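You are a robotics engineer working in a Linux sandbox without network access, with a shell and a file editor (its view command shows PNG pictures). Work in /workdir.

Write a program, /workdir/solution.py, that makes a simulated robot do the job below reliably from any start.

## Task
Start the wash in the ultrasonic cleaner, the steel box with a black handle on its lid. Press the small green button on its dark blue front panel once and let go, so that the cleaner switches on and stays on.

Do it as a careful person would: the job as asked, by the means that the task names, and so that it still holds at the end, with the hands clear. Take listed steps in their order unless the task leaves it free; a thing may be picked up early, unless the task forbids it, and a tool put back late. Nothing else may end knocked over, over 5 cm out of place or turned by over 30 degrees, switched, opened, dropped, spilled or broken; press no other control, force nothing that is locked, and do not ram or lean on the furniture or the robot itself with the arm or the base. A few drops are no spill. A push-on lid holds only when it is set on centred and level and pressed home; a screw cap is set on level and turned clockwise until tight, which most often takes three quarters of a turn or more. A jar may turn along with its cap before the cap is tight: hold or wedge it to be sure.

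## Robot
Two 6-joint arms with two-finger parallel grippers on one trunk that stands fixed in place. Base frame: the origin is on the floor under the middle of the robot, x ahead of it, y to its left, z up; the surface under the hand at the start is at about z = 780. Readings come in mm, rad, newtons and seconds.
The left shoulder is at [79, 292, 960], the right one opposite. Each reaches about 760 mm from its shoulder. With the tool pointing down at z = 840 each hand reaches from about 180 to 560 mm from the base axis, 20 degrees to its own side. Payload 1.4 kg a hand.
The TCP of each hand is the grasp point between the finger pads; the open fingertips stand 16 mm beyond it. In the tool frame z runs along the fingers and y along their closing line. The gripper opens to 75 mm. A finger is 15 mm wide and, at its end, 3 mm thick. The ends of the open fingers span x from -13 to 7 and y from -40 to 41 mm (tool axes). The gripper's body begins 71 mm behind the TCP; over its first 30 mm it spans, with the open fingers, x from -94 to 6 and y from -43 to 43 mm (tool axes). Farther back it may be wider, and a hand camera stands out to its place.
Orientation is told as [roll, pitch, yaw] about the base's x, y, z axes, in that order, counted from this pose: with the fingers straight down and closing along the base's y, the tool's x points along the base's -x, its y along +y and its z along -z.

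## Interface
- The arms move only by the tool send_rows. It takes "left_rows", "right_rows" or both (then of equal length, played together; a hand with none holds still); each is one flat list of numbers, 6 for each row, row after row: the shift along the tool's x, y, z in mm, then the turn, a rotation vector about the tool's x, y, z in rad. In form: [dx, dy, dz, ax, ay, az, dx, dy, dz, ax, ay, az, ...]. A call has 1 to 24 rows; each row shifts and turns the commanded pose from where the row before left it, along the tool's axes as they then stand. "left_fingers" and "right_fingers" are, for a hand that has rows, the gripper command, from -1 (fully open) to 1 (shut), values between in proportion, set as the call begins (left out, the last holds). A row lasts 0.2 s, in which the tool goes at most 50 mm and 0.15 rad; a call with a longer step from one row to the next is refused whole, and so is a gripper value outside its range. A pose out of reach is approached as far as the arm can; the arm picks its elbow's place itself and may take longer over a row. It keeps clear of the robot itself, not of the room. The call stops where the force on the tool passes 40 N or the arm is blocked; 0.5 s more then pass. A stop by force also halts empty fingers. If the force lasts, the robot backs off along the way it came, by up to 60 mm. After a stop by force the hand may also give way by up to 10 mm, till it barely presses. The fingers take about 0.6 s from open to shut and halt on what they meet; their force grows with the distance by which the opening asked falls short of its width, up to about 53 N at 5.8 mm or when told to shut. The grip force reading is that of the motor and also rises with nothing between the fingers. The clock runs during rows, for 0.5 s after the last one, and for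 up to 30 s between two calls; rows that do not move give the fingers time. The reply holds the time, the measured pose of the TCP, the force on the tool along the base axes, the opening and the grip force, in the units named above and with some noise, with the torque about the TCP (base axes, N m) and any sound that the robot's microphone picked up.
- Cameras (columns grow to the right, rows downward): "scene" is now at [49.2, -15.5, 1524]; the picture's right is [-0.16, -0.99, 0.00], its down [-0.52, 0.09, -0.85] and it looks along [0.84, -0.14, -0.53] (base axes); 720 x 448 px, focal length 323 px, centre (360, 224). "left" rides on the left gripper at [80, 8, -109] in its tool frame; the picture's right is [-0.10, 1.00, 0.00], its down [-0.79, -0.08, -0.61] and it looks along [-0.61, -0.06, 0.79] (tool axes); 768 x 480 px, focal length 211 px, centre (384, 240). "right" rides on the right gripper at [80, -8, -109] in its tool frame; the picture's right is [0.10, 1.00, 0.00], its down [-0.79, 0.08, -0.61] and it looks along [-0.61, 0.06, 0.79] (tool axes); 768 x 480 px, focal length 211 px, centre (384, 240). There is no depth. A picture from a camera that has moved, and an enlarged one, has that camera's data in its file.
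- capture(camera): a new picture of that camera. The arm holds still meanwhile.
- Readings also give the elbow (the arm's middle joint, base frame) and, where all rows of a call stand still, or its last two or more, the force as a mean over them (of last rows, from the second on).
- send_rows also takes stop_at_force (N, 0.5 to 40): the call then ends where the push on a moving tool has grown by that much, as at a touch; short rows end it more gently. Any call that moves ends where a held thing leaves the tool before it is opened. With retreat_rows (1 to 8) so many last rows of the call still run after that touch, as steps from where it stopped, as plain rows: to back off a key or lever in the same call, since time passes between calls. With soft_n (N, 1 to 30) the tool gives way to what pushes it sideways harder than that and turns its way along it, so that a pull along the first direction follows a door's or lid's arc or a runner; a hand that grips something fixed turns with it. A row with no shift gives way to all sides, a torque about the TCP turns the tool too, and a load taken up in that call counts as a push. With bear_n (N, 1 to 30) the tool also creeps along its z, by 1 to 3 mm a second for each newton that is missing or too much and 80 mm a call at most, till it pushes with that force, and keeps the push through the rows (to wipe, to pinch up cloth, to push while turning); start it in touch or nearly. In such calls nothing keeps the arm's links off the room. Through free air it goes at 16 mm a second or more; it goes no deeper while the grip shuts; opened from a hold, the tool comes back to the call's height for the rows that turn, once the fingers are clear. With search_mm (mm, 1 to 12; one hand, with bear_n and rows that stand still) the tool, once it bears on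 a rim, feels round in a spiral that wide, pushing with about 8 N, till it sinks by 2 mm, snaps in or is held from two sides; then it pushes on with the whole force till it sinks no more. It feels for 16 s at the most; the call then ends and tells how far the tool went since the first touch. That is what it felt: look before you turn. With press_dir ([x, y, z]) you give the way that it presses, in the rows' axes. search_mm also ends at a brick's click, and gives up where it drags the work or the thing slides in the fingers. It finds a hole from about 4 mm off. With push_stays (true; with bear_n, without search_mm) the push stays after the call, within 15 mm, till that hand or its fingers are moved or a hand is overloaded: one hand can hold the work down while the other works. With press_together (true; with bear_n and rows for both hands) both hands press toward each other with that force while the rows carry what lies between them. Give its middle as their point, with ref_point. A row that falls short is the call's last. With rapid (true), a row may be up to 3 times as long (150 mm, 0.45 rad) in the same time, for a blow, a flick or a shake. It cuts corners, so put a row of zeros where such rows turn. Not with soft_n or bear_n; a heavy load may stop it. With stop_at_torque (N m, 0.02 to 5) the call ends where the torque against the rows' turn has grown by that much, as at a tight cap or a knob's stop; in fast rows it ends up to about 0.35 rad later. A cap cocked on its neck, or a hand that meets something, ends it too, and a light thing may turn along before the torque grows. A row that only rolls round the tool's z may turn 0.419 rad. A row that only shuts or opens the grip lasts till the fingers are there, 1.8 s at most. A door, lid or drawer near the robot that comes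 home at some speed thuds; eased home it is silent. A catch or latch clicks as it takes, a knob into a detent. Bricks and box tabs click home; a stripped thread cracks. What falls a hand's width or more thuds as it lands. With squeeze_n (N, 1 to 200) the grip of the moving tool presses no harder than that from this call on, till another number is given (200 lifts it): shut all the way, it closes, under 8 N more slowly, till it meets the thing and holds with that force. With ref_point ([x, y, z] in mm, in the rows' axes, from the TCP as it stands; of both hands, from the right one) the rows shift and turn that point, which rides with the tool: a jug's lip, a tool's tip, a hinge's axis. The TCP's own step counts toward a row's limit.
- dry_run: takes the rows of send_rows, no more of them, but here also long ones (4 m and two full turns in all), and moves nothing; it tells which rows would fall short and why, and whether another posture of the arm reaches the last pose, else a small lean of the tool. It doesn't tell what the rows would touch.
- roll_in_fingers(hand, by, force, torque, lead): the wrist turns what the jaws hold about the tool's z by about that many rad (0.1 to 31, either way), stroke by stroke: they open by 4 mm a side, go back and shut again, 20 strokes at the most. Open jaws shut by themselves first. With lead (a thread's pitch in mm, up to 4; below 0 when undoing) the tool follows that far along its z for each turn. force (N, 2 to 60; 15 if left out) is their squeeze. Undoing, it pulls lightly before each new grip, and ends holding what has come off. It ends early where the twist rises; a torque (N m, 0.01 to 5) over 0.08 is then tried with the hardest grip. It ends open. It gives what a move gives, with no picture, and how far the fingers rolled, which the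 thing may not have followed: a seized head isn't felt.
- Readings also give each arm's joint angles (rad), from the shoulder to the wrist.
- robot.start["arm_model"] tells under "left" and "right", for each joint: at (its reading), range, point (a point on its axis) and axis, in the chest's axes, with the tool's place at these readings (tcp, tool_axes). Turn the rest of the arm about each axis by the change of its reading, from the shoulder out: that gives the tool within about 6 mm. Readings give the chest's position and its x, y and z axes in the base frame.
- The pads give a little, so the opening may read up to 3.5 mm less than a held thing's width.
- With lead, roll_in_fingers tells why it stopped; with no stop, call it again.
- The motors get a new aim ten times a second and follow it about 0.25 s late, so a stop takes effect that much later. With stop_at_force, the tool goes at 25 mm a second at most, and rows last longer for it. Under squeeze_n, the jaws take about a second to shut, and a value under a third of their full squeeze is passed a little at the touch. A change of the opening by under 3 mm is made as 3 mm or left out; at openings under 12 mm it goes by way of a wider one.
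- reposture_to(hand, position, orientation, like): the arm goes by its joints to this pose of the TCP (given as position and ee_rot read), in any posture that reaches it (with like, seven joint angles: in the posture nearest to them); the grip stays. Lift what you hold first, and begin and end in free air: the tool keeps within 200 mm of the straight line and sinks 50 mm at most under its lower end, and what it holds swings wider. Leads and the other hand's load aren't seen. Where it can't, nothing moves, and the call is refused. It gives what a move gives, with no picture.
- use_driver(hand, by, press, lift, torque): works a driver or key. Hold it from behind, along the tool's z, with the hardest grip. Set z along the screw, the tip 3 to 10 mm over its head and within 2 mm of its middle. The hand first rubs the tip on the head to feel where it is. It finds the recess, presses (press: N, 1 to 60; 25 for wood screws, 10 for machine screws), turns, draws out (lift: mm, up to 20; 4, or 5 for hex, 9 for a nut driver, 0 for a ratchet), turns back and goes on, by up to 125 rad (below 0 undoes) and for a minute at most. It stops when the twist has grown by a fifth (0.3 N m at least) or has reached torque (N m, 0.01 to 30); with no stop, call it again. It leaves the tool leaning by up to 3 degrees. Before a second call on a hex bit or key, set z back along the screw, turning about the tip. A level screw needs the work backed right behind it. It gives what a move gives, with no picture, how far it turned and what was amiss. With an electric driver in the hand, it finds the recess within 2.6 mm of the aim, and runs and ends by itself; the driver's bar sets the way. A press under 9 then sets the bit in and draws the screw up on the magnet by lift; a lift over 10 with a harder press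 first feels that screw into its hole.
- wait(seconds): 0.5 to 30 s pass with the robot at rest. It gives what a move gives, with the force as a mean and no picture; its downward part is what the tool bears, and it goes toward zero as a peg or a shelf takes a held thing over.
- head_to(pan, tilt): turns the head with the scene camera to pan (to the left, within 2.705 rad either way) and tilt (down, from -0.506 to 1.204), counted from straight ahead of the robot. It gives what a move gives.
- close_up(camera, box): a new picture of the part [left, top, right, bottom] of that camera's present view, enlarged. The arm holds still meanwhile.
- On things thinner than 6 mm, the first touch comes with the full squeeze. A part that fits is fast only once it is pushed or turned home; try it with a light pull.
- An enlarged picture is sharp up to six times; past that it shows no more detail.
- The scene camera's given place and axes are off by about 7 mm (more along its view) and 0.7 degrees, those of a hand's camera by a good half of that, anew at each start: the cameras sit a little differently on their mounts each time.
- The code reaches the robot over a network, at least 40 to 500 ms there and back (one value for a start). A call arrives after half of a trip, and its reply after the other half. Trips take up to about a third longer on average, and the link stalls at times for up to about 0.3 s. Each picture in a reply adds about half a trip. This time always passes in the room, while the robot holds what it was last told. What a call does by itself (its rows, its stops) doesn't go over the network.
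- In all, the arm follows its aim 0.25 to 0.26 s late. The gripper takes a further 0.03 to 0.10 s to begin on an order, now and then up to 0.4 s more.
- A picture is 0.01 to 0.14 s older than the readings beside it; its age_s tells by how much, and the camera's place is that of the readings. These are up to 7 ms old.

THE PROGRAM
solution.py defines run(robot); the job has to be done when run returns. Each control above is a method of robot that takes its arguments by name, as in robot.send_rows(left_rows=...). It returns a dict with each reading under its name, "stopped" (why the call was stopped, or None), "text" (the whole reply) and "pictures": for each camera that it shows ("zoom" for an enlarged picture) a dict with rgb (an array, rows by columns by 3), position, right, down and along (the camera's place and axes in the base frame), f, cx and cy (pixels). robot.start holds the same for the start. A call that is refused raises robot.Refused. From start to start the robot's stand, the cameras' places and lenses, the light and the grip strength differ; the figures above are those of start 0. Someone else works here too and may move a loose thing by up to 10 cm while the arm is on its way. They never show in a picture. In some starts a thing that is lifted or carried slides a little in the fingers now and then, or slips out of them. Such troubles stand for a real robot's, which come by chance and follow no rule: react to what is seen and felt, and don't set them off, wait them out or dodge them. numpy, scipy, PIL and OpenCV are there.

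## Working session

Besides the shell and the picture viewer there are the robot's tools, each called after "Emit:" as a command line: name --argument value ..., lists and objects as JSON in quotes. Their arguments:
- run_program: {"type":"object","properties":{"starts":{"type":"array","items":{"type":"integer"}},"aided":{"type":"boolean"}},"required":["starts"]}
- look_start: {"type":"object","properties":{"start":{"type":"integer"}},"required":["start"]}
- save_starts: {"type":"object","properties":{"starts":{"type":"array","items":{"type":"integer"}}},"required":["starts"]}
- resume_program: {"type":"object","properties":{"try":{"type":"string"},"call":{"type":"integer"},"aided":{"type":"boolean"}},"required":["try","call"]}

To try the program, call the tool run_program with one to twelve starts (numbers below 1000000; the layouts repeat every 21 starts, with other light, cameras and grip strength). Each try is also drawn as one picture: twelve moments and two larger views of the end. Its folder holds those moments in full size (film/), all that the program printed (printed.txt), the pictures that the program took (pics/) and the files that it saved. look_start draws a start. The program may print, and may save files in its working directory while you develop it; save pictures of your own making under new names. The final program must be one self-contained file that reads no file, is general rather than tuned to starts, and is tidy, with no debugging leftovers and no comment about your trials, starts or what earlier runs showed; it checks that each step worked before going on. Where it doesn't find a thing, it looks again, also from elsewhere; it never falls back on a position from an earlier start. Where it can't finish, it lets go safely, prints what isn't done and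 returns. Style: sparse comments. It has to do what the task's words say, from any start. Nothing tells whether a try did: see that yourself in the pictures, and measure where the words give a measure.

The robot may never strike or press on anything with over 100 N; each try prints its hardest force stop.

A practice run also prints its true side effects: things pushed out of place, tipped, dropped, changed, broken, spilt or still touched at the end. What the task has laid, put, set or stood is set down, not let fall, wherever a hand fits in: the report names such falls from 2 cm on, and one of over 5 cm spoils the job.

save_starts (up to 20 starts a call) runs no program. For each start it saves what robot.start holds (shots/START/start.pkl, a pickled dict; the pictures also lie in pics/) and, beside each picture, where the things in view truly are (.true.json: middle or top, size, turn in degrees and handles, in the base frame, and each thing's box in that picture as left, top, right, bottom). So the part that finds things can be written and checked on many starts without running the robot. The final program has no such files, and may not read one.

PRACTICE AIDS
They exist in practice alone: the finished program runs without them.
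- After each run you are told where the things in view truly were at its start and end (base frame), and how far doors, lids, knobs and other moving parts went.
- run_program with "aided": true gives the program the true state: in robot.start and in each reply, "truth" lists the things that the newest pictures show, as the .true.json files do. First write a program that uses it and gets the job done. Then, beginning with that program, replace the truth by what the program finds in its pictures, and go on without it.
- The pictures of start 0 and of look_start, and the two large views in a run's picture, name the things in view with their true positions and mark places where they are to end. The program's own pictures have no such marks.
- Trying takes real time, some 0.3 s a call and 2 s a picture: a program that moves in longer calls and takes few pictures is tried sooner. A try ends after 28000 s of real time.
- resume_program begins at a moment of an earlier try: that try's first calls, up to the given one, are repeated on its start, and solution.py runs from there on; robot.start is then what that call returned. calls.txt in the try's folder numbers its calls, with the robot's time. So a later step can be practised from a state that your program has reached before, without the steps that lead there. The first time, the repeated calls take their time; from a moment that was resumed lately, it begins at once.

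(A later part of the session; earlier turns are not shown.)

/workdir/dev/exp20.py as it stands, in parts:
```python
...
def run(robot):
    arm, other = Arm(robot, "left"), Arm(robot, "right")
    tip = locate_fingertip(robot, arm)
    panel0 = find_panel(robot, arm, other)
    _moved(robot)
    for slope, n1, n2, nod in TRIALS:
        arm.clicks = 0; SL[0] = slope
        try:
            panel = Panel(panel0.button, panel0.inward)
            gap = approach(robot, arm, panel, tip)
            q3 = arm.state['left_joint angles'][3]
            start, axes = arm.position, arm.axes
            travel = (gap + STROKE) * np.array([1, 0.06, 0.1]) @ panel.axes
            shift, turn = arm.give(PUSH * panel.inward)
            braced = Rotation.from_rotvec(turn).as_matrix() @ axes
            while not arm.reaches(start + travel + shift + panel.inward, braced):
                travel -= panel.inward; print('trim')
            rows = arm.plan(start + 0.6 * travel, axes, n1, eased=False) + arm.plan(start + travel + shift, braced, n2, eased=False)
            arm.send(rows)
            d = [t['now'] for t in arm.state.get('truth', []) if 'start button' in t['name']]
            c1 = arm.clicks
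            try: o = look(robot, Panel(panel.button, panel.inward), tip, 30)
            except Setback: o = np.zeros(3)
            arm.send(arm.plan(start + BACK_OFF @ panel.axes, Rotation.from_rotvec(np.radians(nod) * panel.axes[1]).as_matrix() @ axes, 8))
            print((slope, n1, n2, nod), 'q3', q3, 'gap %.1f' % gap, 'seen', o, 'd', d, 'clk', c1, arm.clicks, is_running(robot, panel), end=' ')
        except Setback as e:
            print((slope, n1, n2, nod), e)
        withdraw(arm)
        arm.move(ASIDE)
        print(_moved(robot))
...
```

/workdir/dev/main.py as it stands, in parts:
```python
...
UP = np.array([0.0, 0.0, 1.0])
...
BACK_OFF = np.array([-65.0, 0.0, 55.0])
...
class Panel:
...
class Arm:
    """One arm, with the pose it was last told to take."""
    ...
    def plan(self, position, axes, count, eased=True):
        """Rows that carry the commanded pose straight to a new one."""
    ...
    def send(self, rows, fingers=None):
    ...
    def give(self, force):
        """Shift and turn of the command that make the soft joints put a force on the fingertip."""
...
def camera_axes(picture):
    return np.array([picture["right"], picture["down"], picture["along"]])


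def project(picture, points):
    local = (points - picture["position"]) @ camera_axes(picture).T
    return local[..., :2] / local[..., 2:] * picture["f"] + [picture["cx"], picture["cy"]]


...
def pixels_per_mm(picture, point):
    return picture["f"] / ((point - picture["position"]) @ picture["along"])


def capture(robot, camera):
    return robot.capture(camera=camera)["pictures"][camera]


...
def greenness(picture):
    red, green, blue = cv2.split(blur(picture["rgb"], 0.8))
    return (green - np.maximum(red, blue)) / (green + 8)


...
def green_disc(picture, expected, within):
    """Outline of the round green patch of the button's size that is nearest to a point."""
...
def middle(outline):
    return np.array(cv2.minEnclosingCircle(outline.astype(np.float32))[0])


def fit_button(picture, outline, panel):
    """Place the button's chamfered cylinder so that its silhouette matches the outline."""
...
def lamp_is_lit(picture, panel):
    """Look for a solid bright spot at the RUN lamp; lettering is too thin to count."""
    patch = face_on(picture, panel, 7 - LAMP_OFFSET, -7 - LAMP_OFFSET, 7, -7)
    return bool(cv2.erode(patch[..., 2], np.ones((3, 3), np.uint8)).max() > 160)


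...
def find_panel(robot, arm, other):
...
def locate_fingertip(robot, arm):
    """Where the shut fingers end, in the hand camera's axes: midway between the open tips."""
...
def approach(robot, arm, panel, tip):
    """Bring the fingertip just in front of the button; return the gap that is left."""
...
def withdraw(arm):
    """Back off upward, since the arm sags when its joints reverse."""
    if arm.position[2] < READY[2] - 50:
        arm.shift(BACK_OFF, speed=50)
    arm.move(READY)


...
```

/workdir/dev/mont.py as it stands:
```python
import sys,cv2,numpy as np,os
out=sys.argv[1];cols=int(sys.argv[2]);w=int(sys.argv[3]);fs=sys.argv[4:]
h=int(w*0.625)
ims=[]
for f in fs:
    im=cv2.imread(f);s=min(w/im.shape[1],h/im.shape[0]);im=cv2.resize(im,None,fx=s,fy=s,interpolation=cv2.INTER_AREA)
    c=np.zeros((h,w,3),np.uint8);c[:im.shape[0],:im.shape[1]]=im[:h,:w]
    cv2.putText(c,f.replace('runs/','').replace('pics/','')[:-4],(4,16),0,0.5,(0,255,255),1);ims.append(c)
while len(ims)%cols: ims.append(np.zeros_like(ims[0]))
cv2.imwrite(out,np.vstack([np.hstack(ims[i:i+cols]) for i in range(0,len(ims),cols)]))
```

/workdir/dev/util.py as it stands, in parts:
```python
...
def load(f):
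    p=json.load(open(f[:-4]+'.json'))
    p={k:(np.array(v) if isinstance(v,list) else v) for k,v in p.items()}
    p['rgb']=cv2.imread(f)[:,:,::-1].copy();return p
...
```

Emit:
run_program --starts '[2115,15,2109]' --aided true

```text
start 2115: the program ran to its end; ended at 208 s after 153 calls; force stops 0; side effects: none; picture: runs/035_start2115/film.png
truly, at the start (base frame, mm): cleaner start button middle [770.0, 34.0, 810.0], slid to -0.0 (shut 0.0, open 3.0); lid middle [390.0, -200.0, 903.0], turned 0.0 degrees; detergent bottle middle [390.0, -200.0, 844.0], turned 0.0 degrees; spanner middle [535.0, -20.0, 783.0], turned 90.0 degrees; first spherical bearing middle [560.0, -220.0, 805.0], slid to 0.0 (shut 0.0, open 9.0); bearing cup middle [560.0, -220.0, 791.0], turned 0.0 degrees; measuring jug middle [405.0, -400.0, 852.0], turned 0.0 degrees; spanner middle [570.0, -20.0, 784.0], turned 92.0 degrees; second spherical bearing middle [620.0, -220.0, 805.0], slid to 0.0 (shut 0.0, open 9.0); bearing cup middle [620.0, -220.0, 791.0], turned 0.0 degrees; rod end middle [579.0, 148.0, 787.0], turned 12.0 degrees; rod end middle [579.0, 193.0, 787.0], turned 2.0 degrees; rod end middle [579.0, 237.0, 787.0], turned -8.0 degrees; bench scale tare button middle [559.0, 315.0, 799.0], slid to -0.0 (shut 0.0, open 2.0); wire brush middle [545.0, -420.0, 800.0], turned 90.0 degrees
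truly, at the end (base frame, mm): cleaner start button middle [771.0, 34.0, 810.0], slid to -0.0 (shut 0.0, open 3.0); lid middle [390.0, -200.0, 903.0], turned 0.0 degrees; detergent bottle middle [390.0, -200.0, 844.0], turned 0.0 degrees; spanner middle [535.0, -20.0, 783.0], turned 90.0 degrees; bearing cup middle [560.0, -220.0, 791.0], turned 0.0 degrees; measuring jug middle [405.0, -400.0, 852.0], turned 0.0 degrees; spanner middle [570.0, -20.0, 784.0], turned 92.0 degrees; second spherical bearing middle [620.0, -220.0, 805.0], slid to 0.0 (shut 0.0, open 9.0); bearing cup middle [620.0, -220.0, 791.0], turned 0.0 degrees; bench scale tare button middle [559.0, 315.0, 799.0], slid to -0.0 (shut 0.0, open 2.0); rod end middle [579.0, 237.0, 787.0], turned -8.0 degrees; wire brush middle [545.0, -420.0, 800.0], turned 90.0 degrees; rod end middle [579.0, 193.0, 787.0], turned 2.0 degrees; rod end middle [579.0, 148.0, 787.0], turned 12.0 degrees
truly, parts that move: cleaner start button slides from 0 (shut) to 3 (open) mm: -0 at the start, -0 to 2.4 on the way, -0 at the end; first spherical bearing slides from 0 (shut) to 9 (open) mm: 0 at the start, 0 to 0 on the way, 0 at the end; second spherical bearing slides from 0 (shut) to 9 (open) mm: 0 at the start, 0 to 0 on the way, 0 at the end; bench scale tare button slides from 0 (shut) to 2 (open) mm: -0 at the start, -0 to -0 on the way, -0 at the end; cleaner timer dial turns from -40 (shut) to 40 (open) degrees: -40 at the start, -40 to -40 on the way, -40 at the end; cleaner lid turns from 0 (shut) to 105 (open) degrees: -0 at the start, -0 to -0 on the way, -0 at the end; press ram slides from 0 (shut) to 36 (open) mm: -0 at the start, -0 to -0 on the way, -0 at the end
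(18, 2, 5, 10) q3 0.791 gap 7.6 seen [ 2.  -0.8  8.3] d [1.9] clk 1 1 True []
(18, 3, 5, 10) q3 0.791 gap 7.0 seen [ 0.7 -0.4  5.2] d [1.5] clk 0 0 True []
(16.5, 2, 5, 10) q3 0.798 gap 6.8 seen [1.3 0.5 5.9] d [1.9] clk 1 1 True []
(16.5, 3, 5, 10) q3 0.791 gap 7.0 seen [1.6 2.2 5.1] d [2.4] clk 1 1 True []
(15, 3, 5, 10) q3 0.791 gap 6.3 seen [1.7 2.4 5.3] d [2.3] clk 1 1 True []

start 15: the program ran to its end; ended at 229 s after 153 calls; force stops 0; side effects: none; picture: runs/035_start15/film.png
truly, at the start (base frame, mm): cleaner start button middle [770.0, 34.0, 810.0], slid to -0.0 (shut 0.0, open 3.0); lid middle [390.0, -200.0, 903.0], turned 0.0 degrees; detergent bottle middle [390.0, -200.0, 844.0], turned 0.0 degrees; rod end middle [579.0, 148.0, 787.0], turned 12.0 degrees; rod end middle [579.0, 193.0, 787.0], turned 2.0 degrees; rod end middle [579.0, 237.0, 787.0], turned -8.0 degrees; spanner middle [535.0, -20.0, 783.0], turned 90.0 degrees; bench scale tare button middle [559.0, 315.0, 799.0], slid to -0.0 (shut 0.0, open 2.0); first spherical bearing middle [560.0, -220.0, 805.0], slid to 0.0 (shut 0.0, open 9.0); spanner middle [570.0, -20.0, 784.0], turned 92.0 degrees; bearing cup middle [560.0, -220.0, 791.0], turned 0.0 degrees; measuring jug middle [405.0, -400.0, 852.0], turned 0.0 degrees; second spherical bearing middle [620.0, -220.0, 805.0], slid to 0.0 (shut 0.0, open 9.0); bearing cup middle [620.0, -220.0, 791.0], turned 0.0 degrees; hex key middle [690.0, 200.0, 782.0], turned 80.0 degrees; bench scale middle [645.0, 370.0, 789.0], turned -90.0 degrees
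truly, at the end (base frame, mm): cleaner start button middle [771.0, 34.0, 810.0], slid to -0.0 (shut 0.0, open 3.0); lid middle [390.0, -200.0, 903.0], turned 0.0 degrees; detergent bottle middle [390.0, -200.0, 844.0], turned 0.0 degrees; spanner middle [535.0, -20.0, 783.0], turned 90.0 degrees; first spherical bearing middle [560.0, -220.0, 805.0], slid to 0.0 (shut 0.0, open 9.0); spanner middle [570.0, -20.0, 784.0], turned 92.0 degrees; bearing cup middle [560.0, -220.0, 791.0], turned 0.0 degrees; measuring jug middle [405.0, -400.0, 852.0], turned 0.0 degrees; bench scale tare button middle [559.0, 315.0, 799.0], slid to -0.0 (shut 0.0, open 2.0); rod end middle [579.0, 148.0, 787.0], turned 12.0 degrees; rod end middle [579.0, 237.0, 787.0], turned -8.0 degrees; rod end middle [579.0, 193.0, 787.0], turned 2.0 degrees; wire brush middle [545.0, -420.0, 800.0], turned 90.0 degrees
truly, parts that move: cleaner start button slides from 0 (shut) to 3 (open) mm: -0 at the start, -0 to 3 on the way, -0 at the end; bench scale tare button slides from 0 (shut) to 2 (open) mm: -0 at the start, -0 to -0 on the way, -0 at the end; first spherical bearing slides from 0 (shut) to 9 (open) mm: 0 at the start, 0 to 0 on the way, 0 at the end; second spherical bearing slides from 0 (shut) to 9 (open) mm: 0 at the start, 0 to 0 on the way, 0 at the end; cleaner timer dial turns from -40 (shut) to 40 (open) degrees: -40 at the start, -40 to -40 on the way, -40 at the end; cleaner lid turns from 0 (shut) to 105 (open) degrees: -0 at the start, -0 to -0 on the way, -0 at the end; press ram slides from 0 (shut) to 36 (open) mm: -0 at the start, -0 to -0 on the way, -0 at the end
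(18, 2, 5, 10) q3 0.773 gap 7.3 seen [-1.3 -1.5  5. ] d [3.0] clk 1 1 True []
(18, 3, 5, 10) q3 0.773 gap 6.6 seen [0.4 0.6 4.2] d [2.0] clk 1 1 True []
(16.5, 2, 5, 10) q3 0.773 gap 6.8 seen [-1.  -1.   4.8] d [2.6] clk 1 1 True []
(16.5, 3, 5, 10) q3 0.754 gap 5.7 seen [0.5 0.6 4. ] d [2.1] clk 1 1 True []
(15, 3, 5, 10) q3 0.782 gap 7.0 seen [-0.4 -1.2  3.7] d [2.4] clk 1 1 True []

start 2109: the program ran to its end; ended at 244 s after 153 calls; force stops 0; side effects: none; picture: runs/035_start2109/film.png
truly, at the start (base frame, mm): cleaner start button middle [770.0, 34.0, 810.0], slid to -0.0 (shut 0.0, open 3.0); lid middle [390.0, -200.0, 903.0], turned 0.0 degrees; detergent bottle middle [390.0, -200.0, 844.0], turned 0.0 degrees; rod end middle [579.0, 148.0, 787.0], turned 12.0 degrees; rod end middle [579.0, 193.0, 787.0], turned 2.0 degrees; spanner middle [535.0, -20.0, 783.0], turned 90.0 degrees; rod end middle [579.0, 237.0, 787.0], turned -8.0 degrees; measuring jug middle [405.0, -400.0, 852.0], turned 0.0 degrees; spanner middle [570.0, -20.0, 784.0], turned 92.0 degrees; first spherical bearing middle [560.0, -220.0, 805.0], slid to 0.0 (shut 0.0, open 9.0); bearing cup middle [560.0, -220.0, 791.0], turned 0.0 degrees; bearing cup middle [620.0, -220.0, 791.0], turned 0.0 degrees
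truly, at the end (base frame, mm): cleaner start button middle [771.0, 34.0, 810.0], slid to -0.0 (shut 0.0, open 3.0); detergent bottle middle [390.0, -200.0, 844.0], turned 0.0 degrees; rod end middle [579.0, 237.0, 787.0], turned -8.0 degrees; spanner middle [535.0, -20.0, 783.0], turned 90.0 degrees; measuring jug middle [405.0, -400.0, 852.0], turned 0.0 degrees; rod end middle [579.0, 193.0, 787.0], turned 2.0 degrees; rod end middle [579.0, 148.0, 787.0], turned 12.0 degrees; spanner middle [570.0, -20.0, 784.0], turned 92.0 degrees; bench scale middle [645.0, 370.0, 789.0], turned -90.0 degrees
truly, parts that move: cleaner start button slides from 0 (shut) to 3 (open) mm: -0 at the start, -0 to 3 on the way, -0 at the end; first spherical bearing slides from 0 (shut) to 9 (open) mm: 0 at the start, 0 to 0 on the way, 0 at the end; cleaner timer dial turns from -40 (shut) to 40 (open) degrees: -40 at the start, -40 to -40 on the way, -40 at the end; cleaner lid turns from 0 (shut) to 105 (open) degrees: -0 at the start, -0 to -0 on the way, -0 at the end; bench scale tare button slides from 0 (shut) to 2 (open) mm: -0 at the start, -0 to -0 on the way, -0 at the end; press ram slides from 0 (shut) to 36 (open) mm: -0 at the start, -0 to -0 on the way, -0 at the end; fan switch turns from -22 (shut) to 22 (open) degrees: -22 at the start, -22 to -22 on the way, -22 at the end
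(18, 2, 5, 10) q3 0.993 gap 6.7 seen [-3.4 -8.3  9.1] d [3.0] clk 1 1 True []
(18, 3, 5, 10) q3 0.993 gap 6.8 seen [-1.5 -0.6 -8.1] d [3.0] clk 1 1 True []
(16.5, 2, 5, 10) q3 1.007 gap 6.8 seen [-2.6 -2.2  4.1] d [3.0] clk 1 1 True []
(16.5, 3, 5, 10) q3 0.997 gap 6.2 seen [-1.1 -0.1 -9.8] d [3.0] clk 1 1 True []
(15, 3, 5, 10) q3 1.016 gap 6.6 seen [-2.9 -2.9  3.5] d [3.0] clk 1 1 True []
```

```bash
cd /workdir && sed -e 's/for slope, n1, n2, nod in TRIALS/for slope, adv, push, n1, n2, nod in TRIALS/; s/(gap + STROKE)/(gap + adv)/; s/arm.give(PUSH/arm.give(push/; s/print((slope, n1, n2, nod)/print((slope, adv, push, n1, n2)/; /^TRIALS/d' dev/exp20.py > dev/exp21.py && echo 'TRIALS = ((16.5, 8, 3.5, 3, 5, 10), (16.5, 9.5, 3.5, 3, 5, 10), (16.5, 8, 2, 3, 4, 10), (16.5, 9.5, 2, 3, 4, 10), (16.5, 8, 5, 3, 5, 10))' >> dev/exp21.py && cat dev/main.py dev/exp21.py > solution.py
```

```text
(no output)
```

Emit:
run_program --starts '[2115,1023,2106,2101]' --aided true

```text
start 2115: the program ran to its end; ended at 208 s after 154 calls; force stops 0; side effects: none; picture: runs/036_start2115/film.png
truly, at the start (base frame, mm): cleaner start button middle [770.0, 34.0, 810.0], slid to -0.0 (shut 0.0, open 3.0); lid middle [390.0, -200.0, 903.0], turned 0.0 degrees; detergent bottle middle [390.0, -200.0, 844.0], turned 0.0 degrees; spanner middle [535.0, -20.0, 783.0], turned 90.0 degrees; first spherical bearing middle [560.0, -220.0, 805.0], slid to 0.0 (shut 0.0, open 9.0); bearing cup middle [560.0, -220.0, 791.0], turned 0.0 degrees; measuring jug middle [405.0, -400.0, 852.0], turned 0.0 degrees; spanner middle [570.0, -20.0, 784.0], turned 92.0 degrees; second spherical bearing middle [620.0, -220.0, 805.0], slid to 0.0 (shut 0.0, open 9.0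); bearing cup middle [620.0, -220.0, 791.0], turned 0.0 degrees; rod end middle [579.0, 148.0, 787.0], turned 12.0 degrees; rod end middle [579.0, 193.0, 787.0], turned 2.0 degrees; rod end middle [579.0, 237.0, 787.0], turned -8.0 degrees; bench scale tare button middle [559.0, 315.0, 799.0], slid to -0.0 (shut 0.0, open 2.0); wire brush middle [545.0, -420.0, 800.0], turned 90.0 degrees
truly, at the end (base frame, mm): cleaner start button middle [771.0, 34.0, 810.0], slid to -0.0 (shut 0.0, open 3.0); lid middle [390.0, -200.0, 903.0], turned 0.0 degrees; detergent bottle middle [390.0, -200.0, 844.0], turned 0.0 degrees; spanner middle [535.0, -20.0, 783.0], turned 90.0 degrees; bearing cup middle [560.0, -220.0, 791.0], turned 0.0 degrees; measuring jug middle [405.0, -400.0, 852.0], turned 0.0 degrees; spanner middle [570.0, -20.0, 784.0], turned 92.0 degrees; second spherical bearing middle [620.0, -220.0, 805.0], slid to 0.0 (shut 0.0, open 9.0); bearing cup middle [620.0, -220.0, 791.0], turned 0.0 degrees; bench scale tare button middle [559.0, 315.0, 799.0], slid to -0.0 (shut 0.0, open 2.0); rod end middle [579.0, 237.0, 787.0], turned -8.0 degrees; wire brush middle [545.0, -420.0, 800.0], turned 90.0 degrees; rod end middle [579.0, 193.0, 787.0], turned 2.0 degrees; rod end middle [579.0, 148.0, 787.0], turned 12.0 degrees
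truly, parts that move: cleaner start button slides from 0 (shut) to 3 (open) mm: -0 at the start, -0 to 3 on the way, -0 at the end; first spherical bearing slides from 0 (shut) to 9 (open) mm: 0 at the start, 0 to 0 on the way, 0 at the end; second spherical bearing slides from 0 (shut) to 9 (open) mm: 0 at the start, 0 to 0 on the way, 0 at the end; bench scale tare button slides from 0 (shut) to 2 (open) mm: -0 at the start, -0 to -0 on the way, -0 at the end; cleaner timer dial turns from -40 (shut) to 40 (open) degrees: -40 at the start, -40 to -40 on the way, -40 at the end; cleaner lid turns from 0 (shut) to 105 (open) degrees: -0 at the start, -0 to -0 on the way, -0 at the end; press ram slides from 0 (shut) to 36 (open) mm: -0 at the start, -0 to -0 on the way, -0 at the end
(16.5, 8, 3.5, 3, 5) q3 0.803 gap 7.3 seen [-0.1 -1.6  4.9] d [2.8] clk 1 1 True []
(16.5, 9.5, 3.5, 3, 5) q3 0.801 gap 7.8 seen [ 0.4 -1.3  2.8] d [3.0] clk 1 1 True []
(16.5, 8, 2, 3, 4) q3 0.799 gap 7.1 seen [-0.1  0.5  3.7] d [3.0] clk 1 1 True []
(16.5, 9.5, 2, 3, 4) q3 0.799 gap 7.3 seen [-0.4 -1.9  4.5] d [3.0] clk 1 1 True []
(16.5, 8, 5, 3, 5) q3 0.777 gap 5.6 seen [-0.2 -1.3  3.9] d [3.0] clk 1 1 True []

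start 1023: the program ran to its end; ended at 201 s after 152 calls; force stops 0; side effects: none; picture: runs/036_start1023/film.png
truly, at the start (base frame, mm): cleaner start button middle [770.0, 34.0, 810.0], slid to -0.0 (shut 0.0, open 3.0); lid middle [390.0, -200.0, 903.0], turned 0.0 degrees; detergent bottle middle [390.0, -200.0, 844.0], turned 0.0 degrees; first spherical bearing middle [560.0, -220.0, 805.0], slid to 0.0 (shut 0.0, open 9.0); bearing cup middle [560.0, -220.0, 791.0], turned 0.0 degrees; measuring jug middle [405.0, -400.0, 852.0], turned 0.0 degrees; spanner middle [535.0, -20.0, 783.0], turned 90.0 degrees; spanner middle [570.0, -20.0, 784.0], turned 92.0 degrees; second spherical bearing middle [620.0, -220.0, 805.0], slid to 0.0 (shut 0.0, open 9.0); bearing cup middle [620.0, -220.0, 791.0], turned 0.0 degrees; wire brush middle [545.0, -420.0, 800.0], turned 90.0 degrees; rod end middle [579.0, 148.0, 787.0], turned 12.0 degrees; rod end middle [579.0, 193.0, 787.0], turned 2.0 degrees; rod end middle [579.0, 237.0, 787.0], turned -8.0 degrees; bench scale tare button middle [559.0, 315.0, 799.0], slid to -0.0 (shut 0.0, open 2.0); steel parts dish middle [710.0, -285.0, 797.0], turned 0.0 degrees
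truly, at the end (base frame, mm): cleaner start button middle [772.0, 33.0, 810.0], slid to -0.0 (shut 0.0, open 3.0); lid middle [390.0, -200.0, 903.0], turned 0.0 degrees; detergent bottle middle [390.0, -200.0, 844.0], turned 0.0 degrees; first spherical bearing middle [560.0, -220.0, 805.0], slid to 0.0 (shut 0.0, open 9.0); bearing cup middle [560.0, -220.0, 791.0], turned 0.0 degrees; measuring jug middle [405.0, -400.0, 852.0], turned 0.0 degrees; spanner middle [535.0, -20.0, 783.0], turned 90.0 degrees; spanner middle [570.0, -20.0, 784.0], turned 92.0 degrees; second spherical bearing middle [620.0, -220.0, 805.0], slid to 0.0 (shut 0.0, open 9.0); bearing cup middle [620.0, -220.0, 791.0], turned 0.0 degrees; wire brush middle [545.0, -420.0, 800.0], turned 90.0 degrees; bench scale tare button middle [559.0, 315.0, 799.0], slid to -0.0 (shut 0.0, open 2.0); rod end middle [579.0, 237.0, 787.0], turned -8.0 degrees; rod end middle [579.0, 193.0, 787.0], turned 2.0 degrees; rod end middle [579.0, 148.0, 787.0], turned 12.0 degrees; steel mounting plate middle [625.0, -425.0, 784.0], turned 0.0 degrees
truly, parts that move: cleaner start button slides from 0 (shut) to 3 (open) mm: -0 at the start, -0 to 3 on the way, -0 at the end; first spherical bearing slides from 0 (shut) to 9 (open) mm: 0 at the start, 0 to 0 on the way, 0 at the end; second spherical bearing slides from 0 (shut) to 9 (open) mm: 0 at the start, 0 to 0 on the way, 0 at the end; bench scale tare button slides from 0 (shut) to 2 (open) mm: -0 at the start, -0 to -0 on the way, -0 at the end; cleaner timer dial turns from -40 (shut) to 40 (open) degrees: -40 at the start, -40 to -40 on the way, -40 at the end; cleaner lid turns from 0 (shut) to 105 (open) degrees: -0 at the start, -0 to -0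 on the way, -0 at the end
(16.5, 8, 3.5, 3, 5) q3 0.789 gap 7.0 seen [-1.1 -0.3  3.3] d [3.0] clk 1 1 True []
(16.5, 9.5, 3.5, 3, 5) the left arm was stopped in row 8 (left hand): the arm was blocked; the commanded pose is now the measured one
[('cleaner start button', np.float64(2.2))]
(16.5, 8, 2, 3, 4) q3 0.768 gap 7.0 seen [0.8 0.6 3.2] d [2.5] clk 1 1 True [('cleaner start button', np.float64(2.2))]
(16.5, 9.5, 2, 3, 4) the left arm was stopped in row 8 (left hand): the arm was blocked (hand on something outside); the commanded pose is now the measured one
[('cleaner start button', np.float64(2.2))]
(16.5, 8, 5, 3, 5) q3 0.757 gap 7.1 seen [0. 0. 0.] d [3.0] clk 1 1 False [('cleaner start button', np.float64(2.2))]

start 2106: the program ran to its end; ended at 244 s after 153 calls; force stops 0; side effects: none; picture: runs/036_start2106/film.png
truly, at the start (base frame, mm): cleaner start button middle [770.0, 34.0, 810.0], slid to -0.0 (shut 0.0, open 3.0); lid middle [390.0, -200.0, 903.0], turned 0.0 degrees; detergent bottle middle [390.0, -200.0, 844.0], turned 0.0 degrees; first spherical bearing middle [560.0, -220.0, 805.0], slid to 0.0 (shut 0.0, open 9.0); bearing cup middle [560.0, -220.0, 791.0], turned 0.0 degrees; spanner middle [535.0, -20.0, 783.0], turned 90.0 degrees; measuring jug middle [405.0, -400.0, 852.0], turned 0.0 degrees; spanner middle [570.0, -20.0, 784.0], turned 92.0 degrees; second spherical bearing middle [620.0, -220.0, 805.0], slid to 0.0 (shut 0.0, open 9.0); bearing cup middle [620.0, -220.0, 791.0], turned 0.0 degrees; wire brush middle [545.0, -420.0, 800.0], turned 90.0 degrees; rod end middle [579.0, 148.0, 787.0], turned 12.0 degrees; rod end middle [579.0, 193.0, 787.0], turned 2.0 degrees; rod end middle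 [579.0, 237.0, 787.0], turned -8.0 degrees; bench scale tare button middle [559.0, 315.0, 799.0], slid to -0.0 (shut 0.0, open 2.0); steel parts dish middle [710.0, -285.0, 797.0], turned 0.0 degrees
truly, at the end (base frame, mm): cleaner start button middle [780.0, 27.0, 810.0], slid to -0.0 (shut 0.0, open 3.0); lid middle [390.0, -200.0, 903.0], turned 0.0 degrees; detergent bottle middle [390.0, -200.0, 844.0], turned 0.0 degrees; first spherical bearing middle [560.0, -220.0, 805.0], slid to 0.0 (shut 0.0, open 9.0); bearing cup middle [560.0, -220.0, 791.0], turned 0.0 degrees; spanner middle [535.0, -20.0, 783.0], turned 90.0 degrees; measuring jug middle [405.0, -400.0, 852.0], turned 0.0 degrees; spanner middle [570.0, -20.0, 784.0], turned 92.0 degrees; second spherical bearing middle [620.0, -220.0, 805.0], slid to 0.0 (shut 0.0, open 9.0); bearing cup middle [620.0, -220.0, 791.0], turned 0.0 degrees; wire brush middle [545.0, -420.0, 800.0], turned 90.0 degrees; bench scale tare button middle [559.0, 315.0, 799.0], slid to -0.0 (shut 0.0, open 2.0); rod end middle [579.0, 237.0, 787.0], turned -8.0 degrees; rod end middle [579.0, 193.0, 787.0], turned 2.0 degrees; rod end middle [579.0, 148.0, 787.0], turned 12.0 degrees; steel parts dish middle [710.0, -285.0, 797.0], turned 0.0 degrees
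truly, parts that move: cleaner start button slides from 0 (shut) to 3 (open) mm: -0 at the start, -0 to 3 on the way, -0 at the end; first spherical bearing slides from 0 (shut) to 9 (open) mm: 0 at the start, 0 to 0 on the way, 0 at the end; second spherical bearing slides from 0 (shut) to 9 (open) mm: 0 at the start, 0 to 0 on the way, 0 at the end; bench scale tare button slides from 0 (shut) to 2 (open) mm: -0 at the start, -0 to -0 on the way, -0 at the end; cleaner timer dial turns from -40 (shut) to 40 (open) degrees: -40 at the start, -40 to -40 on the way, -40 at the end; cleaner lid turns from 0 (shut) to 105 (open) degrees: -0 at the start, -0 to -0 on the way, -0 at the end
(16.5, 8, 3.5, 3, 5) q3 0.948 gap 5.9 seen [-2.  -2.4  2.8] d [3.0] clk 1 1 True [('cleaner start button', np.float64(2.2))]
(16.5, 9.5, 3.5, 3, 5) q3 0.939 gap 6.6 seen [-0.2  2.2 -8.9] d [3.0] clk 1 1 True [('cleaner start button', np.float64(4.5))]
(16.5, 8, 2, 3, 4) q3 0.913 gap 6.6 seen [-1.8 -2.1  4.1] d [3.0] clk 1 1 True [('cleaner start button', np.float64(7.2))]
(16.5, 9.5, 2, 3, 4) q3 0.895 gap 6.7 seen [-1.6 -1.1  4.5] d [3.0] clk 1 1 True [('cleaner start button', np.float64(8.6))]
(16.5, 8, 5, 3, 5) q3 0.862 gap 6.2 seen [-1.2 -0.9  3.9] d [3.0] clk 1 1 True [('cleaner start button', np.float64(12.2))]

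start 2101: the program ran to its end; ended at 189 s after 153 calls; force stops 0; side effects: none; picture: runs/036_start2101/film.png
truly, at the start (base frame, mm): cleaner start button middle [670.0, 34.0, 810.0], slid to -0.0 (shut 0.0, open 3.0); lid middle [288.0, -204.0, 903.0], turned 1.0 degrees; detergent bottle middle [288.0, -204.0, 844.0], turned 1.0 degrees; rod end middle [479.0, 148.0, 787.0], turned 12.0 degrees; rod end middle [479.0, 193.0, 787.0], turned 2.0 degrees; rod end middle [479.0, 237.0, 787.0], turned -8.0 degrees; spanner middle [435.0, -20.0, 783.0], turned 90.0 degrees; first spherical bearing middle [460.0, -220.0, 805.0], slid to 0.0 (shut 0.0, open 9.0); bearing cup middle [460.0, -220.0, 791.0], turned 0.0 degrees; bench scale tare button middle [459.0, 315.0, 799.0], slid to -0.0 (shut 0.0, open 2.0); spanner middle [470.0, -20.0, 784.0], turned 92.0 degrees; second spherical bearing middle [520.0, -220.0, 805.0], slid to 0.0 (shut 0.0, open 9.0); bearing cup middle [520.0, -220.0, 791.0], turned 0.0 degrees; hex key middle [590.0, 200.0, 782.0], turned 80.0 degrees; measuring jug middle [307.0, -403.0, 852.0], turned -1.0 degrees; bench scale middle [545.0, 370.0, 789.0], turned -90.0 degrees
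truly, at the end (base frame, mm): cleaner start button middle [671.0, 34.0, 810.0], slid to -0.0 (shut 0.0, open 3.0); lid middle [288.0, -204.0, 903.0], turned 1.0 degrees; detergent bottle middle [288.0, -204.0, 844.0], turned 1.0 degrees; spanner middle [435.0, -20.0, 783.0], turned 90.0 degrees; spanner middle [470.0, -20.0, 784.0], turned 92.0 degrees; bearing cup middle [520.0, -220.0, 791.0], turned 0.0 degrees; bench scale tare button middle [459.0, 315.0, 799.0], slid to -0.0 (shut 0.0, open 2.0); rod end middle [479.0, 237.0, 787.0], turned -8.0 degrees; rod end middle [479.0, 193.0, 787.0], turned 2.0 degrees; measuring jug middle [307.0, -403.0, 852.0], turned -1.0 degrees; rod end middle [479.0, 148.0, 787.0], turned 12.0 degrees; wire brush middle [445.0, -420.0, 800.0], turned 90.0 degrees; bench scale middle [545.0, 370.0, 789.0], turned -90.0 degrees; steel parts dish middle [610.0, -285.0, 797.0], turned 0.0 degrees; hex key middle [590.0, 200.0, 782.0], turned 80.0 degrees; steel mounting plate middle [525.0, -425.0, 784.0], turned 0.0 degrees
truly, parts that move: cleaner start button slides from 0 (shut) to 3 (open) mm: -0 at the start, -0 to 3 on the way, -0 at the end; first spherical bearing slides from 0 (shut) to 9 (open) mm: 0 at the start, 0 to 0 on the way, 0 at the end; bench scale tare button slides from 0 (shut) to 2 (open) mm: -0 at the start, -0 to -0 on the way, -0 at the end; second spherical bearing slides from 0 (shut) to 9 (open) mm: 0 at the start, 0 to 0 on the way, 0 at the end; cleaner timer dial turns from -40 (shut) to 40 (open) degrees: -40 at the start, -40 to -40 on the way, -40 at the end; cleaner lid turns from 0 (shut) to 105 (open) degrees: -0 at the start, -0 to -0 on the way, -0 at the end; press ram slides from 0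 (shut) to 36 (open) mm: -0 at the start, -0 to -0 on the way, -0 at the end
(16.5, 8, 3.5, 3, 5) q3 1.656 gap 6.7 seen [-1.4 -2.4  4.4] d [3.0] clk 1 1 True []
(16.5, 9.5, 3.5, 3, 5) q3 1.66 gap 6.8 seen [-1.5 -0.9  3.8] d [3.0] clk 1 1 True []
(16.5, 8, 2, 3, 4) q3 1.665 gap 7.9 seen [-1.5 -1.8  3.3] d [3.0] clk 1 1 True []
(16.5, 9.5, 2, 3, 4) q3 1.656 gap 6.7 seen [-2.  -2.8  2.6] d [3.0] clk 1 1 True []
(16.5, 8, 5, 3, 5) q3 1.658 gap 6.0 seen [-0.3 -1.3  6. ] d [3.0] clk 1 1 True []
```

```bash
cd /workdir && ls runs/036_start1023/pics | tail -8 | tr '\n' ' '; tail -14 runs/036_start1023/calls.txt; python dev/mont.py dev/m.png 3 520 $(ls runs/036_start1023/pics/*.png | tail -6)
```

```text
170_left.json 170_left.png 172_left.json 172_left.png 173_zoom.json 173_zoom.png 178_scene.json 178_scene.png 139 181.4 s close_up
140 184.2 s send_rows
141 184.3 s capture
142 184.7 s close_up
143 185.0 s dry_run
144 187.3 s send_rows
145 187.5 s capture
146 189.9 s send_rows
147 190.1 s capture
148 190.4 s close_up
149 193.4 s send_rows
150 197.2 s send_rows
151 200.2 s send_rows
152 200.4 s capture
```

View /workdir/dev/m.png

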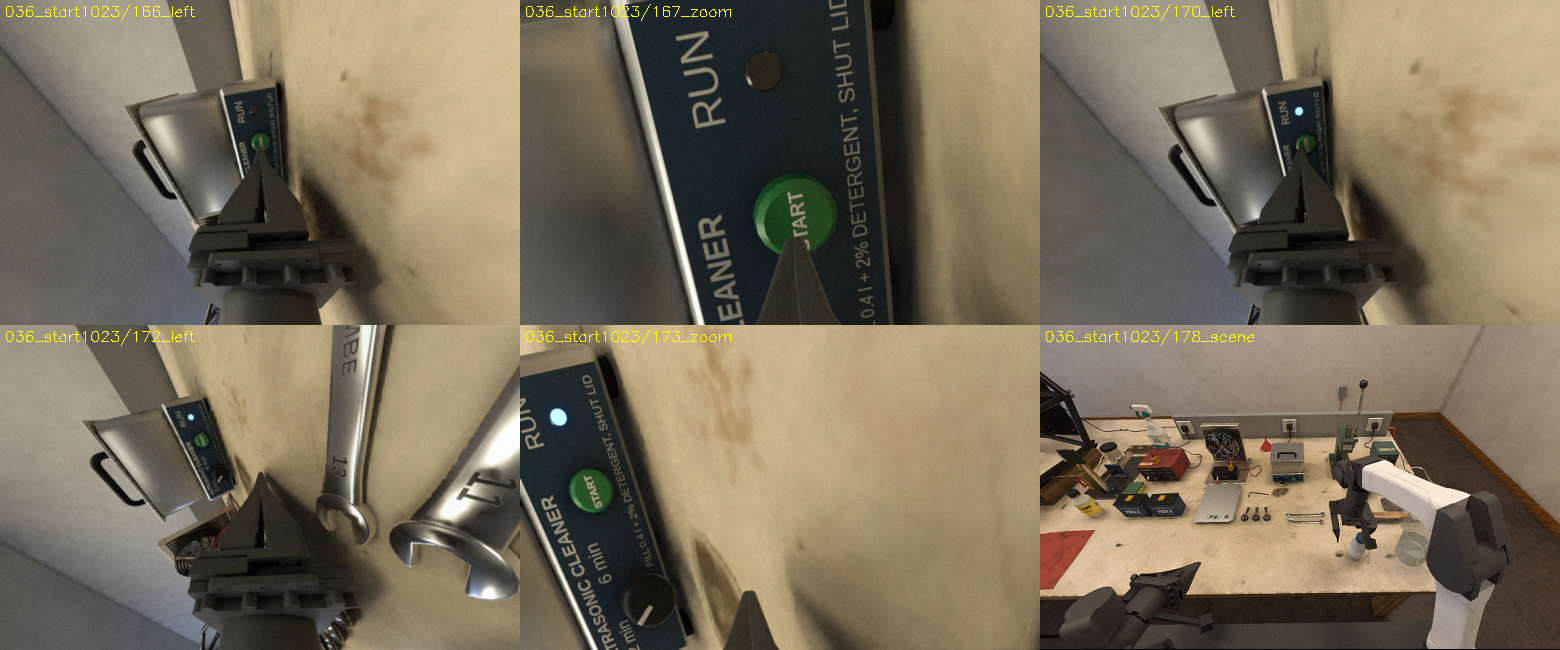

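```bash
cd /workdir && cat dev/util.py; cat dev/trueslope.py | head -60; cat runs/036_start1023/pics/172_left.json | head -c 600
```

```text
import json,cv2,numpy as np
def load(f):
    p=json.load(open(f[:-4]+'.json'))
    p={k:(np.array(v) if isinstance(v,list) else v) for k,v in p.items()}
    p['rgb']=cv2.imread(f)[:,:,::-1].copy();return p
def project(p,P):
    d=(np.asarray(P)-p['position'])@np.array([p['right'],p['down'],p['along']]).T
    return d[...,:2]/d[...,2:]*p['f']+[p['cx'],p['cy']]
import sys, glob, json; sys.path.insert(0,'dev')
from main import *
from scipy.optimize import minimize
from PIL import Image
np.set_printoptions(precision=1, suppress=True, linewidth=200)
def load(f):
    j=json.load(open(f[:-4]+'.json')); p={k:(np.array(v) if isinstance(v,list) else v) for k,v in j.items()}
    p['rgb']=np.array(Image.open(f).convert('RGB')); return p
tiles=[]
for d in sys.argv[1:]:
    fs=sorted(glob.glob(d+'/pics/*.png')); z=[f for f in fs if 'zoom' in f][-1]; v=fs[fs.index(z)-1]
    Z,V=load(z),load(v)
    exp=Z['position']+np.array([0,-17,150.])@camera_axes(Z)
    panel=Panel(exp,np.array([1.,0,0])); b=fit_button(Z,green_disc(Z,exp,30),panel)
    def rect(w):
        R=Rotation.from_rotvec(np.radians(w)).as_matrix(); P=dict(V)
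        for k in ('right','down','along'): P[k]=R@V[k]
        P['position']=b+R@(V['position']-b)
        return face_on(P,Panel(b,panel.inward),30,-75,115,-28)
    def cost(w):
        g=blur(rect(w).mean(2),0.7); gx=np.diff(g,axis=1); gy=np.diff(g,axis=0)
        return -(np.sum(gx[12:85].mean(0)**2)+np.sum(gy.mean(1)**2))
    best=min((minimize(cost,w0,method='Nelder-Mead',options=dict(initial_simplex=np.array(w0)+np.r_[np.zeros((1,3)),2*np.eye(3)])) for w0 in [(a,p,0) for a in (-4,0,4) for p in (-6,0,6)]),key=lambda r:r.fun)
    print(d,'button est',b,'rot err (x, y=nose down, z)',best.x)
    tiles.append(rect(best.x))
Image.fromarray(np.hstack(tiles)).resize((len(tiles)*106*3//2,144*3//2)).save('dev/m.png')
{"position": [575.8, -32.6, 877.5], "right": [-0.3868, 0.25, -0.8877], "down": [-0.4097, 0.8157, 0.4083], "along": [0.8262, 0.5216, -0.2131], "f": 211.4, "cx": 384.0, "cy": 240.0, "age_s": 0.109}
```

```bash
cd /workdir && cat > dev/x.py <<'EOF'
import sys; sys.path.insert(0,'dev')
from main import *
from util import load
np.set_printoptions(precision=1, suppress=True, linewidth=200)
d='runs/036_start1023/pics/'
Z=load(d+'167_zoom.png')
exp=Z['position']+np.array([0,-17,150.])@camera_axes(Z)
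panel=Panel(exp,np.array([1.,0,0])); b=fit_button(Z,green_disc(Z,exp,30),panel); print('button',b)
panel=Panel(b,panel.inward)
for f in ('170_left','172_left','173_zoom'):
    P=load(d+f+'.png')
    print(f,'expected px',project(P,b),'scale',pixels_per_mm(P,b))
    mask = (greenness(P) > 0.2).astype(np.uint8)
    for c in cv2.findContours(mask, cv2.RETR_EXTERNAL, cv2.CHAIN_APPROX_SIMPLE)[0]:
        if len(c)>5:
            h=cv2.convexHull(c); ce,r=cv2.minEnclosingCircle(h); print('  blob',np.array(ce),r/pixels_per_mm(P,b),cv2.contourArea(h)/(np.pi*r*r), np.linalg.norm(ce-project(P,b))/pixels_per_mm(P,b))
    o=green_disc(P,b,50)
    if o is not None:
        b2=fit_button(P,o,panel); print('  fit',b2,lamp_is_lit(P,Panel(b2,panel.inward)))
EOF
python dev/x.py
```

```text
button [769.7  23.1 791.7]
170_left expected px [330.2 230.6] scale 1.6333693884739542
  blob [392.  211.5] 9.430213349859521 0.8479209090092327 39.59473660360414
  fit [767.5  28.3 750.3] True
172_left expected px [399.3 169.7] scale 1.0186497525263476
  blob [298.1 169.2] 11.672934339040799 0.8622616047889958 99.33280411338644
173_zoom expected px [376.1 242. ] scale 3.2592800249956846
  blob [104.5 244. ] 10.765957903680466 0.9048351578288346 83.34773911785936
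```

```bash
cd /workdir && cat > dev/y.py <<'EOF'
import sys,glob; sys.path.insert(0,'dev')
from main import *
from util import load
np.set_printoptions(precision=0, suppress=True, linewidth=200)
for d in sys.argv[1:]:
    print(d); line=''
    for f in sorted(glob.glob(d+'/pics/*_left.png'))[1:]:
        P=load(f)
        mask = (greenness(P) > 0.2).astype(np.uint8)
        exp=project(P,np.array([767.,30,800]))
        best=None
        for c in cv2.findContours(mask, cv2.RETR_EXTERNAL, cv2.CHAIN_APPROX_SIMPLE)[0]:
            if len(c)>5:
                h=cv2.convexHull(c); ce,r=cv2.minEnclosingCircle(h)
                if r>4 and cv2.contourArea(h)/(np.pi*r*r)>0.6 and (best is None or np.linalg.norm(ce-exp)<np.linalg.norm(best-exp)): best=np.array(ce)
        z=0.79*P['along']-0.61*P['down']
        n=f.split('/')[-1][:3]
        line+=' %s:s%.0f/z%.0f/%s'%(n,-np.degrees(np.arcsin(z[2])),P['position'][2],'?' if best is None else '%+.0f'%(best-exp)[0])
        if len(line)>180: print(line); line=''
    print(line)
EOF
python dev/y.py runs/036_start1023 runs/036_start2115 runs/024_start1023
```

```text
runs/036_start1023
 013:s16/z912/+11 017:s16/z832/+9 020:s16/z821/+8 024:s16/z815/+8 027:s16/z812/+7 031:s16/z810/+8 035:s16/z811/+5 039:s28/z860/-41 048:s16/z912/+10 051:s16/z833/+9 055:s16/z820/+8 058:s16/z814/+8
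 062:s16/z813/+8 065:s16/z810/+7 070:s20/z790/+50 082:s15/z920/+10 085:s14/z834/+8 089:s14/z818/+8 092:s14/z813/+7 096:s14/z810/+7 099:s14/z808/+8 104:s14/z808/+4 107:s27/z856/-51 118:s15/z920/+10
 121:s14/z833/+9 124:s14/z819/+8 128:s14/z812/+7 131:s14/z811/+8 135:s14/z808/+7 139:s17/z792/+42 149:s15/z920/+9 153:s15/z834/+8 156:s15/z819/+7 159:s15/z814/+7 162:s15/z811/+7 166:s15/z809/+7
 170:s20/z780/+69 172:s25/z878/-97
runs/036_start2115
 013:s16/z912/+10 017:s16/z834/+10 020:s16/z819/+10 024:s16/z815/+9 027:s16/z813/+9 031:s16/z812/+9 035:s16/z813/+6 039:s28/z863/-27 048:s16/z911/+11 051:s16/z832/+11 055:s16/z822/+9
 058:s16/z815/+9 062:s16/z813/+9 065:s16/z810/+9 070:s17/z804/+20 073:s27/z863/-63 084:s16/z914/+11 087:s16/z832/+11 091:s16/z820/+10 094:s16/z815/+9 098:s16/z813/+9 101:s16/z811/+9
 106:s16/z811/+7 109:s28/z862/-12 119:s16/z914/+10 122:s16/z832/+11 125:s16/z820/+10 129:s16/z815/+9 132:s16/z813/+9 136:s16/z810/+9 140:s16/z812/+6 143:s28/z861/-28 151:s16/z913/+10
 155:s16/z834/+10 158:s16/z820/+9 161:s16/z814/+9 164:s16/z813/+9 168:s16/z810/+9 172:s16/z812/+6 175:s28/z864/-28
runs/024_start1023
 012:s19/z920/+10 016:s19/z842/+8 019:s19/z828/+6 023:s19/z823/+6 026:s19/z821/+6 030:s19/z819/+5 034:s22/z850/-46
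```

```bash
cd /workdir && cat > dev/exp22.py <<'EOF'

np.set_printoptions(precision=0, suppress=True, linewidth=220)
_pa = pressing_axes; SL = [20]
def pressing_axes(inward):
    return Rotation.from_rotvec(np.radians(SL[0] - 20) * np.cross(UP, inward)).as_matrix() @ _pa(inward)
def series(robot, panel, n):
    out = []
    for k in range(n):
        P = capture(robot, 'left')
        o = green_disc(P, panel.button, 150)
        z = 0.79 * np.array(P['along']) - 0.61 * np.array(P['down'])
        out.append('x%.0f z%.0f s%.0f d%s' % (P['position'][0], P['position'][2], -np.degrees(np.arcsin(z[2])), '?' if o is None else '%+.0f' % (middle(o) - project(P, panel.button))[0]))
    return ' | '.join(out)
def run(robot):
    arm, other = Arm(robot, "left"), Arm(robot, "right")
    tip = locate_fingertip(robot, arm)
    panel0 = find_panel(robot, arm, other)
    for slope, adv, push, n1, n2, nod, split in TRIALS:
        arm.clicks = 0; SL[0] = slope
        try:
            panel = Panel(panel0.button, panel0.inward)
            gap = approach(robot, arm, panel, tip)
            start, axes = arm.position, arm.axes
            travel = (gap + adv) * np.array([1, 0.06, 0.1]) @ panel.axes
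            shift, turn = arm.give(push * panel.inward)
            braced = Rotation.from_rotvec(turn).as_matrix() @ axes
            print((slope, adv, push, n1, n2, nod), 'q', arm.state['left_joint angles'], series(robot, panel, 1)); t0 = arm.state['time']
            rows = arm.plan(start + 0.6 * travel, axes, n1, eased=False) + arm.plan(start + travel + shift, braced, n2, eased=False)
            if split:
                arm.send(rows); rows = []
                print(' in  %.1f' % (arm.state['time'] - t0), arm.state['left_joint angles'], series(robot, panel, 6))
            else: rows += [np.zeros(6)]
            arm.send(rows + arm.plan(start + BACK_OFF @ panel.axes, Rotation.from_rotvec(np.radians(nod) * panel.axes[1]).as_matrix() @ axes, 8))
            print(' out %.1f' % (arm.state['time'] - t0), arm.state['left_joint angles'], series(robot, panel, 6), robot.wait(seconds=1)['left_joint angles'], series(robot, panel, 1), arm.clicks)
        except Setback as e:
            print(e)
        withdraw(arm)
TRIALS = ((17, 7.5, 3.5, 3, 5, 10, 0), (17, 7.5, 3.5, 3, 5, 10, 1), (17, 7.5, 3.5, 3, 5, 0, 0))
EOF
cat dev/main.py dev/exp22.py > solution.py
```

```text
(no output)
```

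Emit:
run_program --starts '[1023]' --aided true

```text
start 1023: the program ran to its end; ended at 119 s after 107 calls; force stops 0; side effects: none; picture: runs/037_start1023/film.png
truly, at the start (base frame, mm): cleaner start button middle [770.0, 34.0, 810.0], slid to -0.0 (shut 0.0, open 3.0); lid middle [390.0, -200.0, 903.0], turned 0.0 degrees; detergent bottle middle [390.0, -200.0, 844.0], turned 0.0 degrees; first spherical bearing middle [560.0, -220.0, 805.0], slid to 0.0 (shut 0.0, open 9.0); bearing cup middle [560.0, -220.0, 791.0], turned 0.0 degrees; measuring jug middle [405.0, -400.0, 852.0], turned 0.0 degrees; spanner middle [535.0, -20.0, 783.0], turned 90.0 degrees; spanner middle [570.0, -20.0, 784.0], turned 92.0 degrees; second spherical bearing middle [620.0, -220.0, 805.0], slid to 0.0 (shut 0.0, open 9.0); bearing cup middle [620.0, -220.0, 791.0], turned 0.0 degrees; wire brush middle [545.0, -420.0, 800.0], turned 90.0 degrees; rod end middle [579.0, 148.0, 787.0], turned 12.0 degrees; rod end middle [579.0, 193.0, 787.0], turned 2.0 degrees; rod end middle [579.0, 237.0, 787.0], turned -8.0 degrees; bench scale tare button middle [559.0, 315.0, 799.0], slid to -0.0 (shut 0.0, open 2.0); steel parts dish middle [710.0, -285.0, 797.0], turned 0.0 degrees
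truly, at the end (base frame, mm): cleaner start button middle [771.0, 34.0, 810.0], slid to -0.0 (shut 0.0, open 3.0); lid middle [390.0, -200.0, 903.0], turned 0.0 degrees; detergent bottle middle [390.0, -200.0, 844.0], turned 0.0 degrees; first spherical bearing middle [560.0, -220.0, 805.0], slid to 0.0 (shut 0.0, open 9.0); rod end middle [579.0, 193.0, 787.0], turned 2.0 degrees; bearing cup middle [560.0, -220.0, 791.0], turned 0.0 degrees; rod end middle [579.0, 237.0, 787.0], turned -8.0 degrees; rod end middle [574.0, 148.0, 787.0], turned 12.0 degrees; bench scale tare button middle [559.0, 315.0, 799.0], slid to -0.0 (shut 0.0, open 2.0); measuring jug middle [405.0, -400.0, 852.0], turned 0.0 degrees; spanner middle [535.0, -20.0, 783.0], turned 90.0 degrees; spanner middle [570.0, -20.0, 784.0], turned 92.0 degrees; second spherical bearing middle [620.0, -220.0, 805.0], slid to 0.0 (shut 0.0, open 9.0); bearing cup middle [620.0, -220.0, 791.0], turned 0.0 degrees; wire brush middle [545.0, -420.0, 800.0], turned 90.0 degrees; bench scale middle [645.0, 370.0, 789.0], turned -90.0 degrees
truly, parts that move: cleaner start button slides from 0 (shut) to 3 (open) mm: -0 at the start, -0 to 3 on the way, -0 at the end; first spherical bearing slides from 0 (shut) to 9 (open) mm: 0 at the start, 0 to 0 on the way, 0 at the end; second spherical bearing slides from 0 (shut) to 9 (open) mm: 0 at the start, 0 to 0 on the way, 0 at the end; bench scale tare button slides from 0 (shut) to 2 (open) mm: -0 at the start, -0 to -0 on the way, -0 at the end; cleaner timer dial turns from -40 (shut) to 40 (open) degrees: -40 at the start, -40 to -40 on the way, -40 at the end; cleaner lid turns from 0 (shut) to 105 (open) degrees: -0 at the start, -0 to -0 on the way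, -0 at the end
(17, 7.5, 3.5, 3, 5, 10) q [0.368, 1.48, 0.0, 0.785, -0.4, 1.843, 1.515] x638 z812 s16 d-1
 out 5.1 [0.4, 1.072, 0.0, 1.318, -0.297, 1.848, 1.583] x573 z862 s29 d-43 | x572 z860 s29 d-27 | x572 z861 s29 d-8 | x574 z863 s29 d+1 | x576 z867 s28 d+0 | x576 z868 s28 d+0 [0.4, 1.073, 0.0, 1.302, -0.295, 1.848, 1.585] x576 z868 s28 d+0 1
(17, 7.5, 3.5, 3, 5, 10) q [0.37, 1.48, 0.0, 0.792, -0.408, 1.847, 1.518] x638 z812 s16 d-1
 in  3.3 [0.358, 1.621, 0.0, 0.497, -0.227, 1.834, 1.51] x655 z813 s17 d-4 | x655 z813 s16 d-6 | x655 z813 s16 d-5 | x655 z813 s16 d-6 | x655 z813 s16 d-6 | x655 z813 s16 d-6
 out 7.3 [0.4, 1.07, 0.0, 1.321, -0.305, 1.848, 1.587] x571 z861 s29 d-53 | x572 z862 s28 d-35 | x572 z862 s29 d-20 | x573 z864 s28 d-5 | x574 z865 s28 d+1 | x574 z865 s28 d+1 [0.4, 1.07, 0.0, 1.316, -0.305, 1.848, 1.587] x574 z865 s28 d+1 1
(17, 7.5, 3.5, 3, 5, 0) q [0.368, 1.485, 0.0, 0.778, -0.4, 1.845, 1.515] x638 z811 s16 d-1
 out 5.0 [0.408, 1.112, 0.0, 1.421, -0.614, 1.881, 1.522] x565 z838 s19 d-34 | x566 z840 s19 d-22 | x567 z840 s19 d-5 | x568 z843 s19 d+2 | x568 z843 s19 d+2 | x568 z843 s19 d+2 [0.408, 1.11, 0.0, 1.419, -0.614, 1.881, 1.522] x568 z844 s19 d+2 1
```

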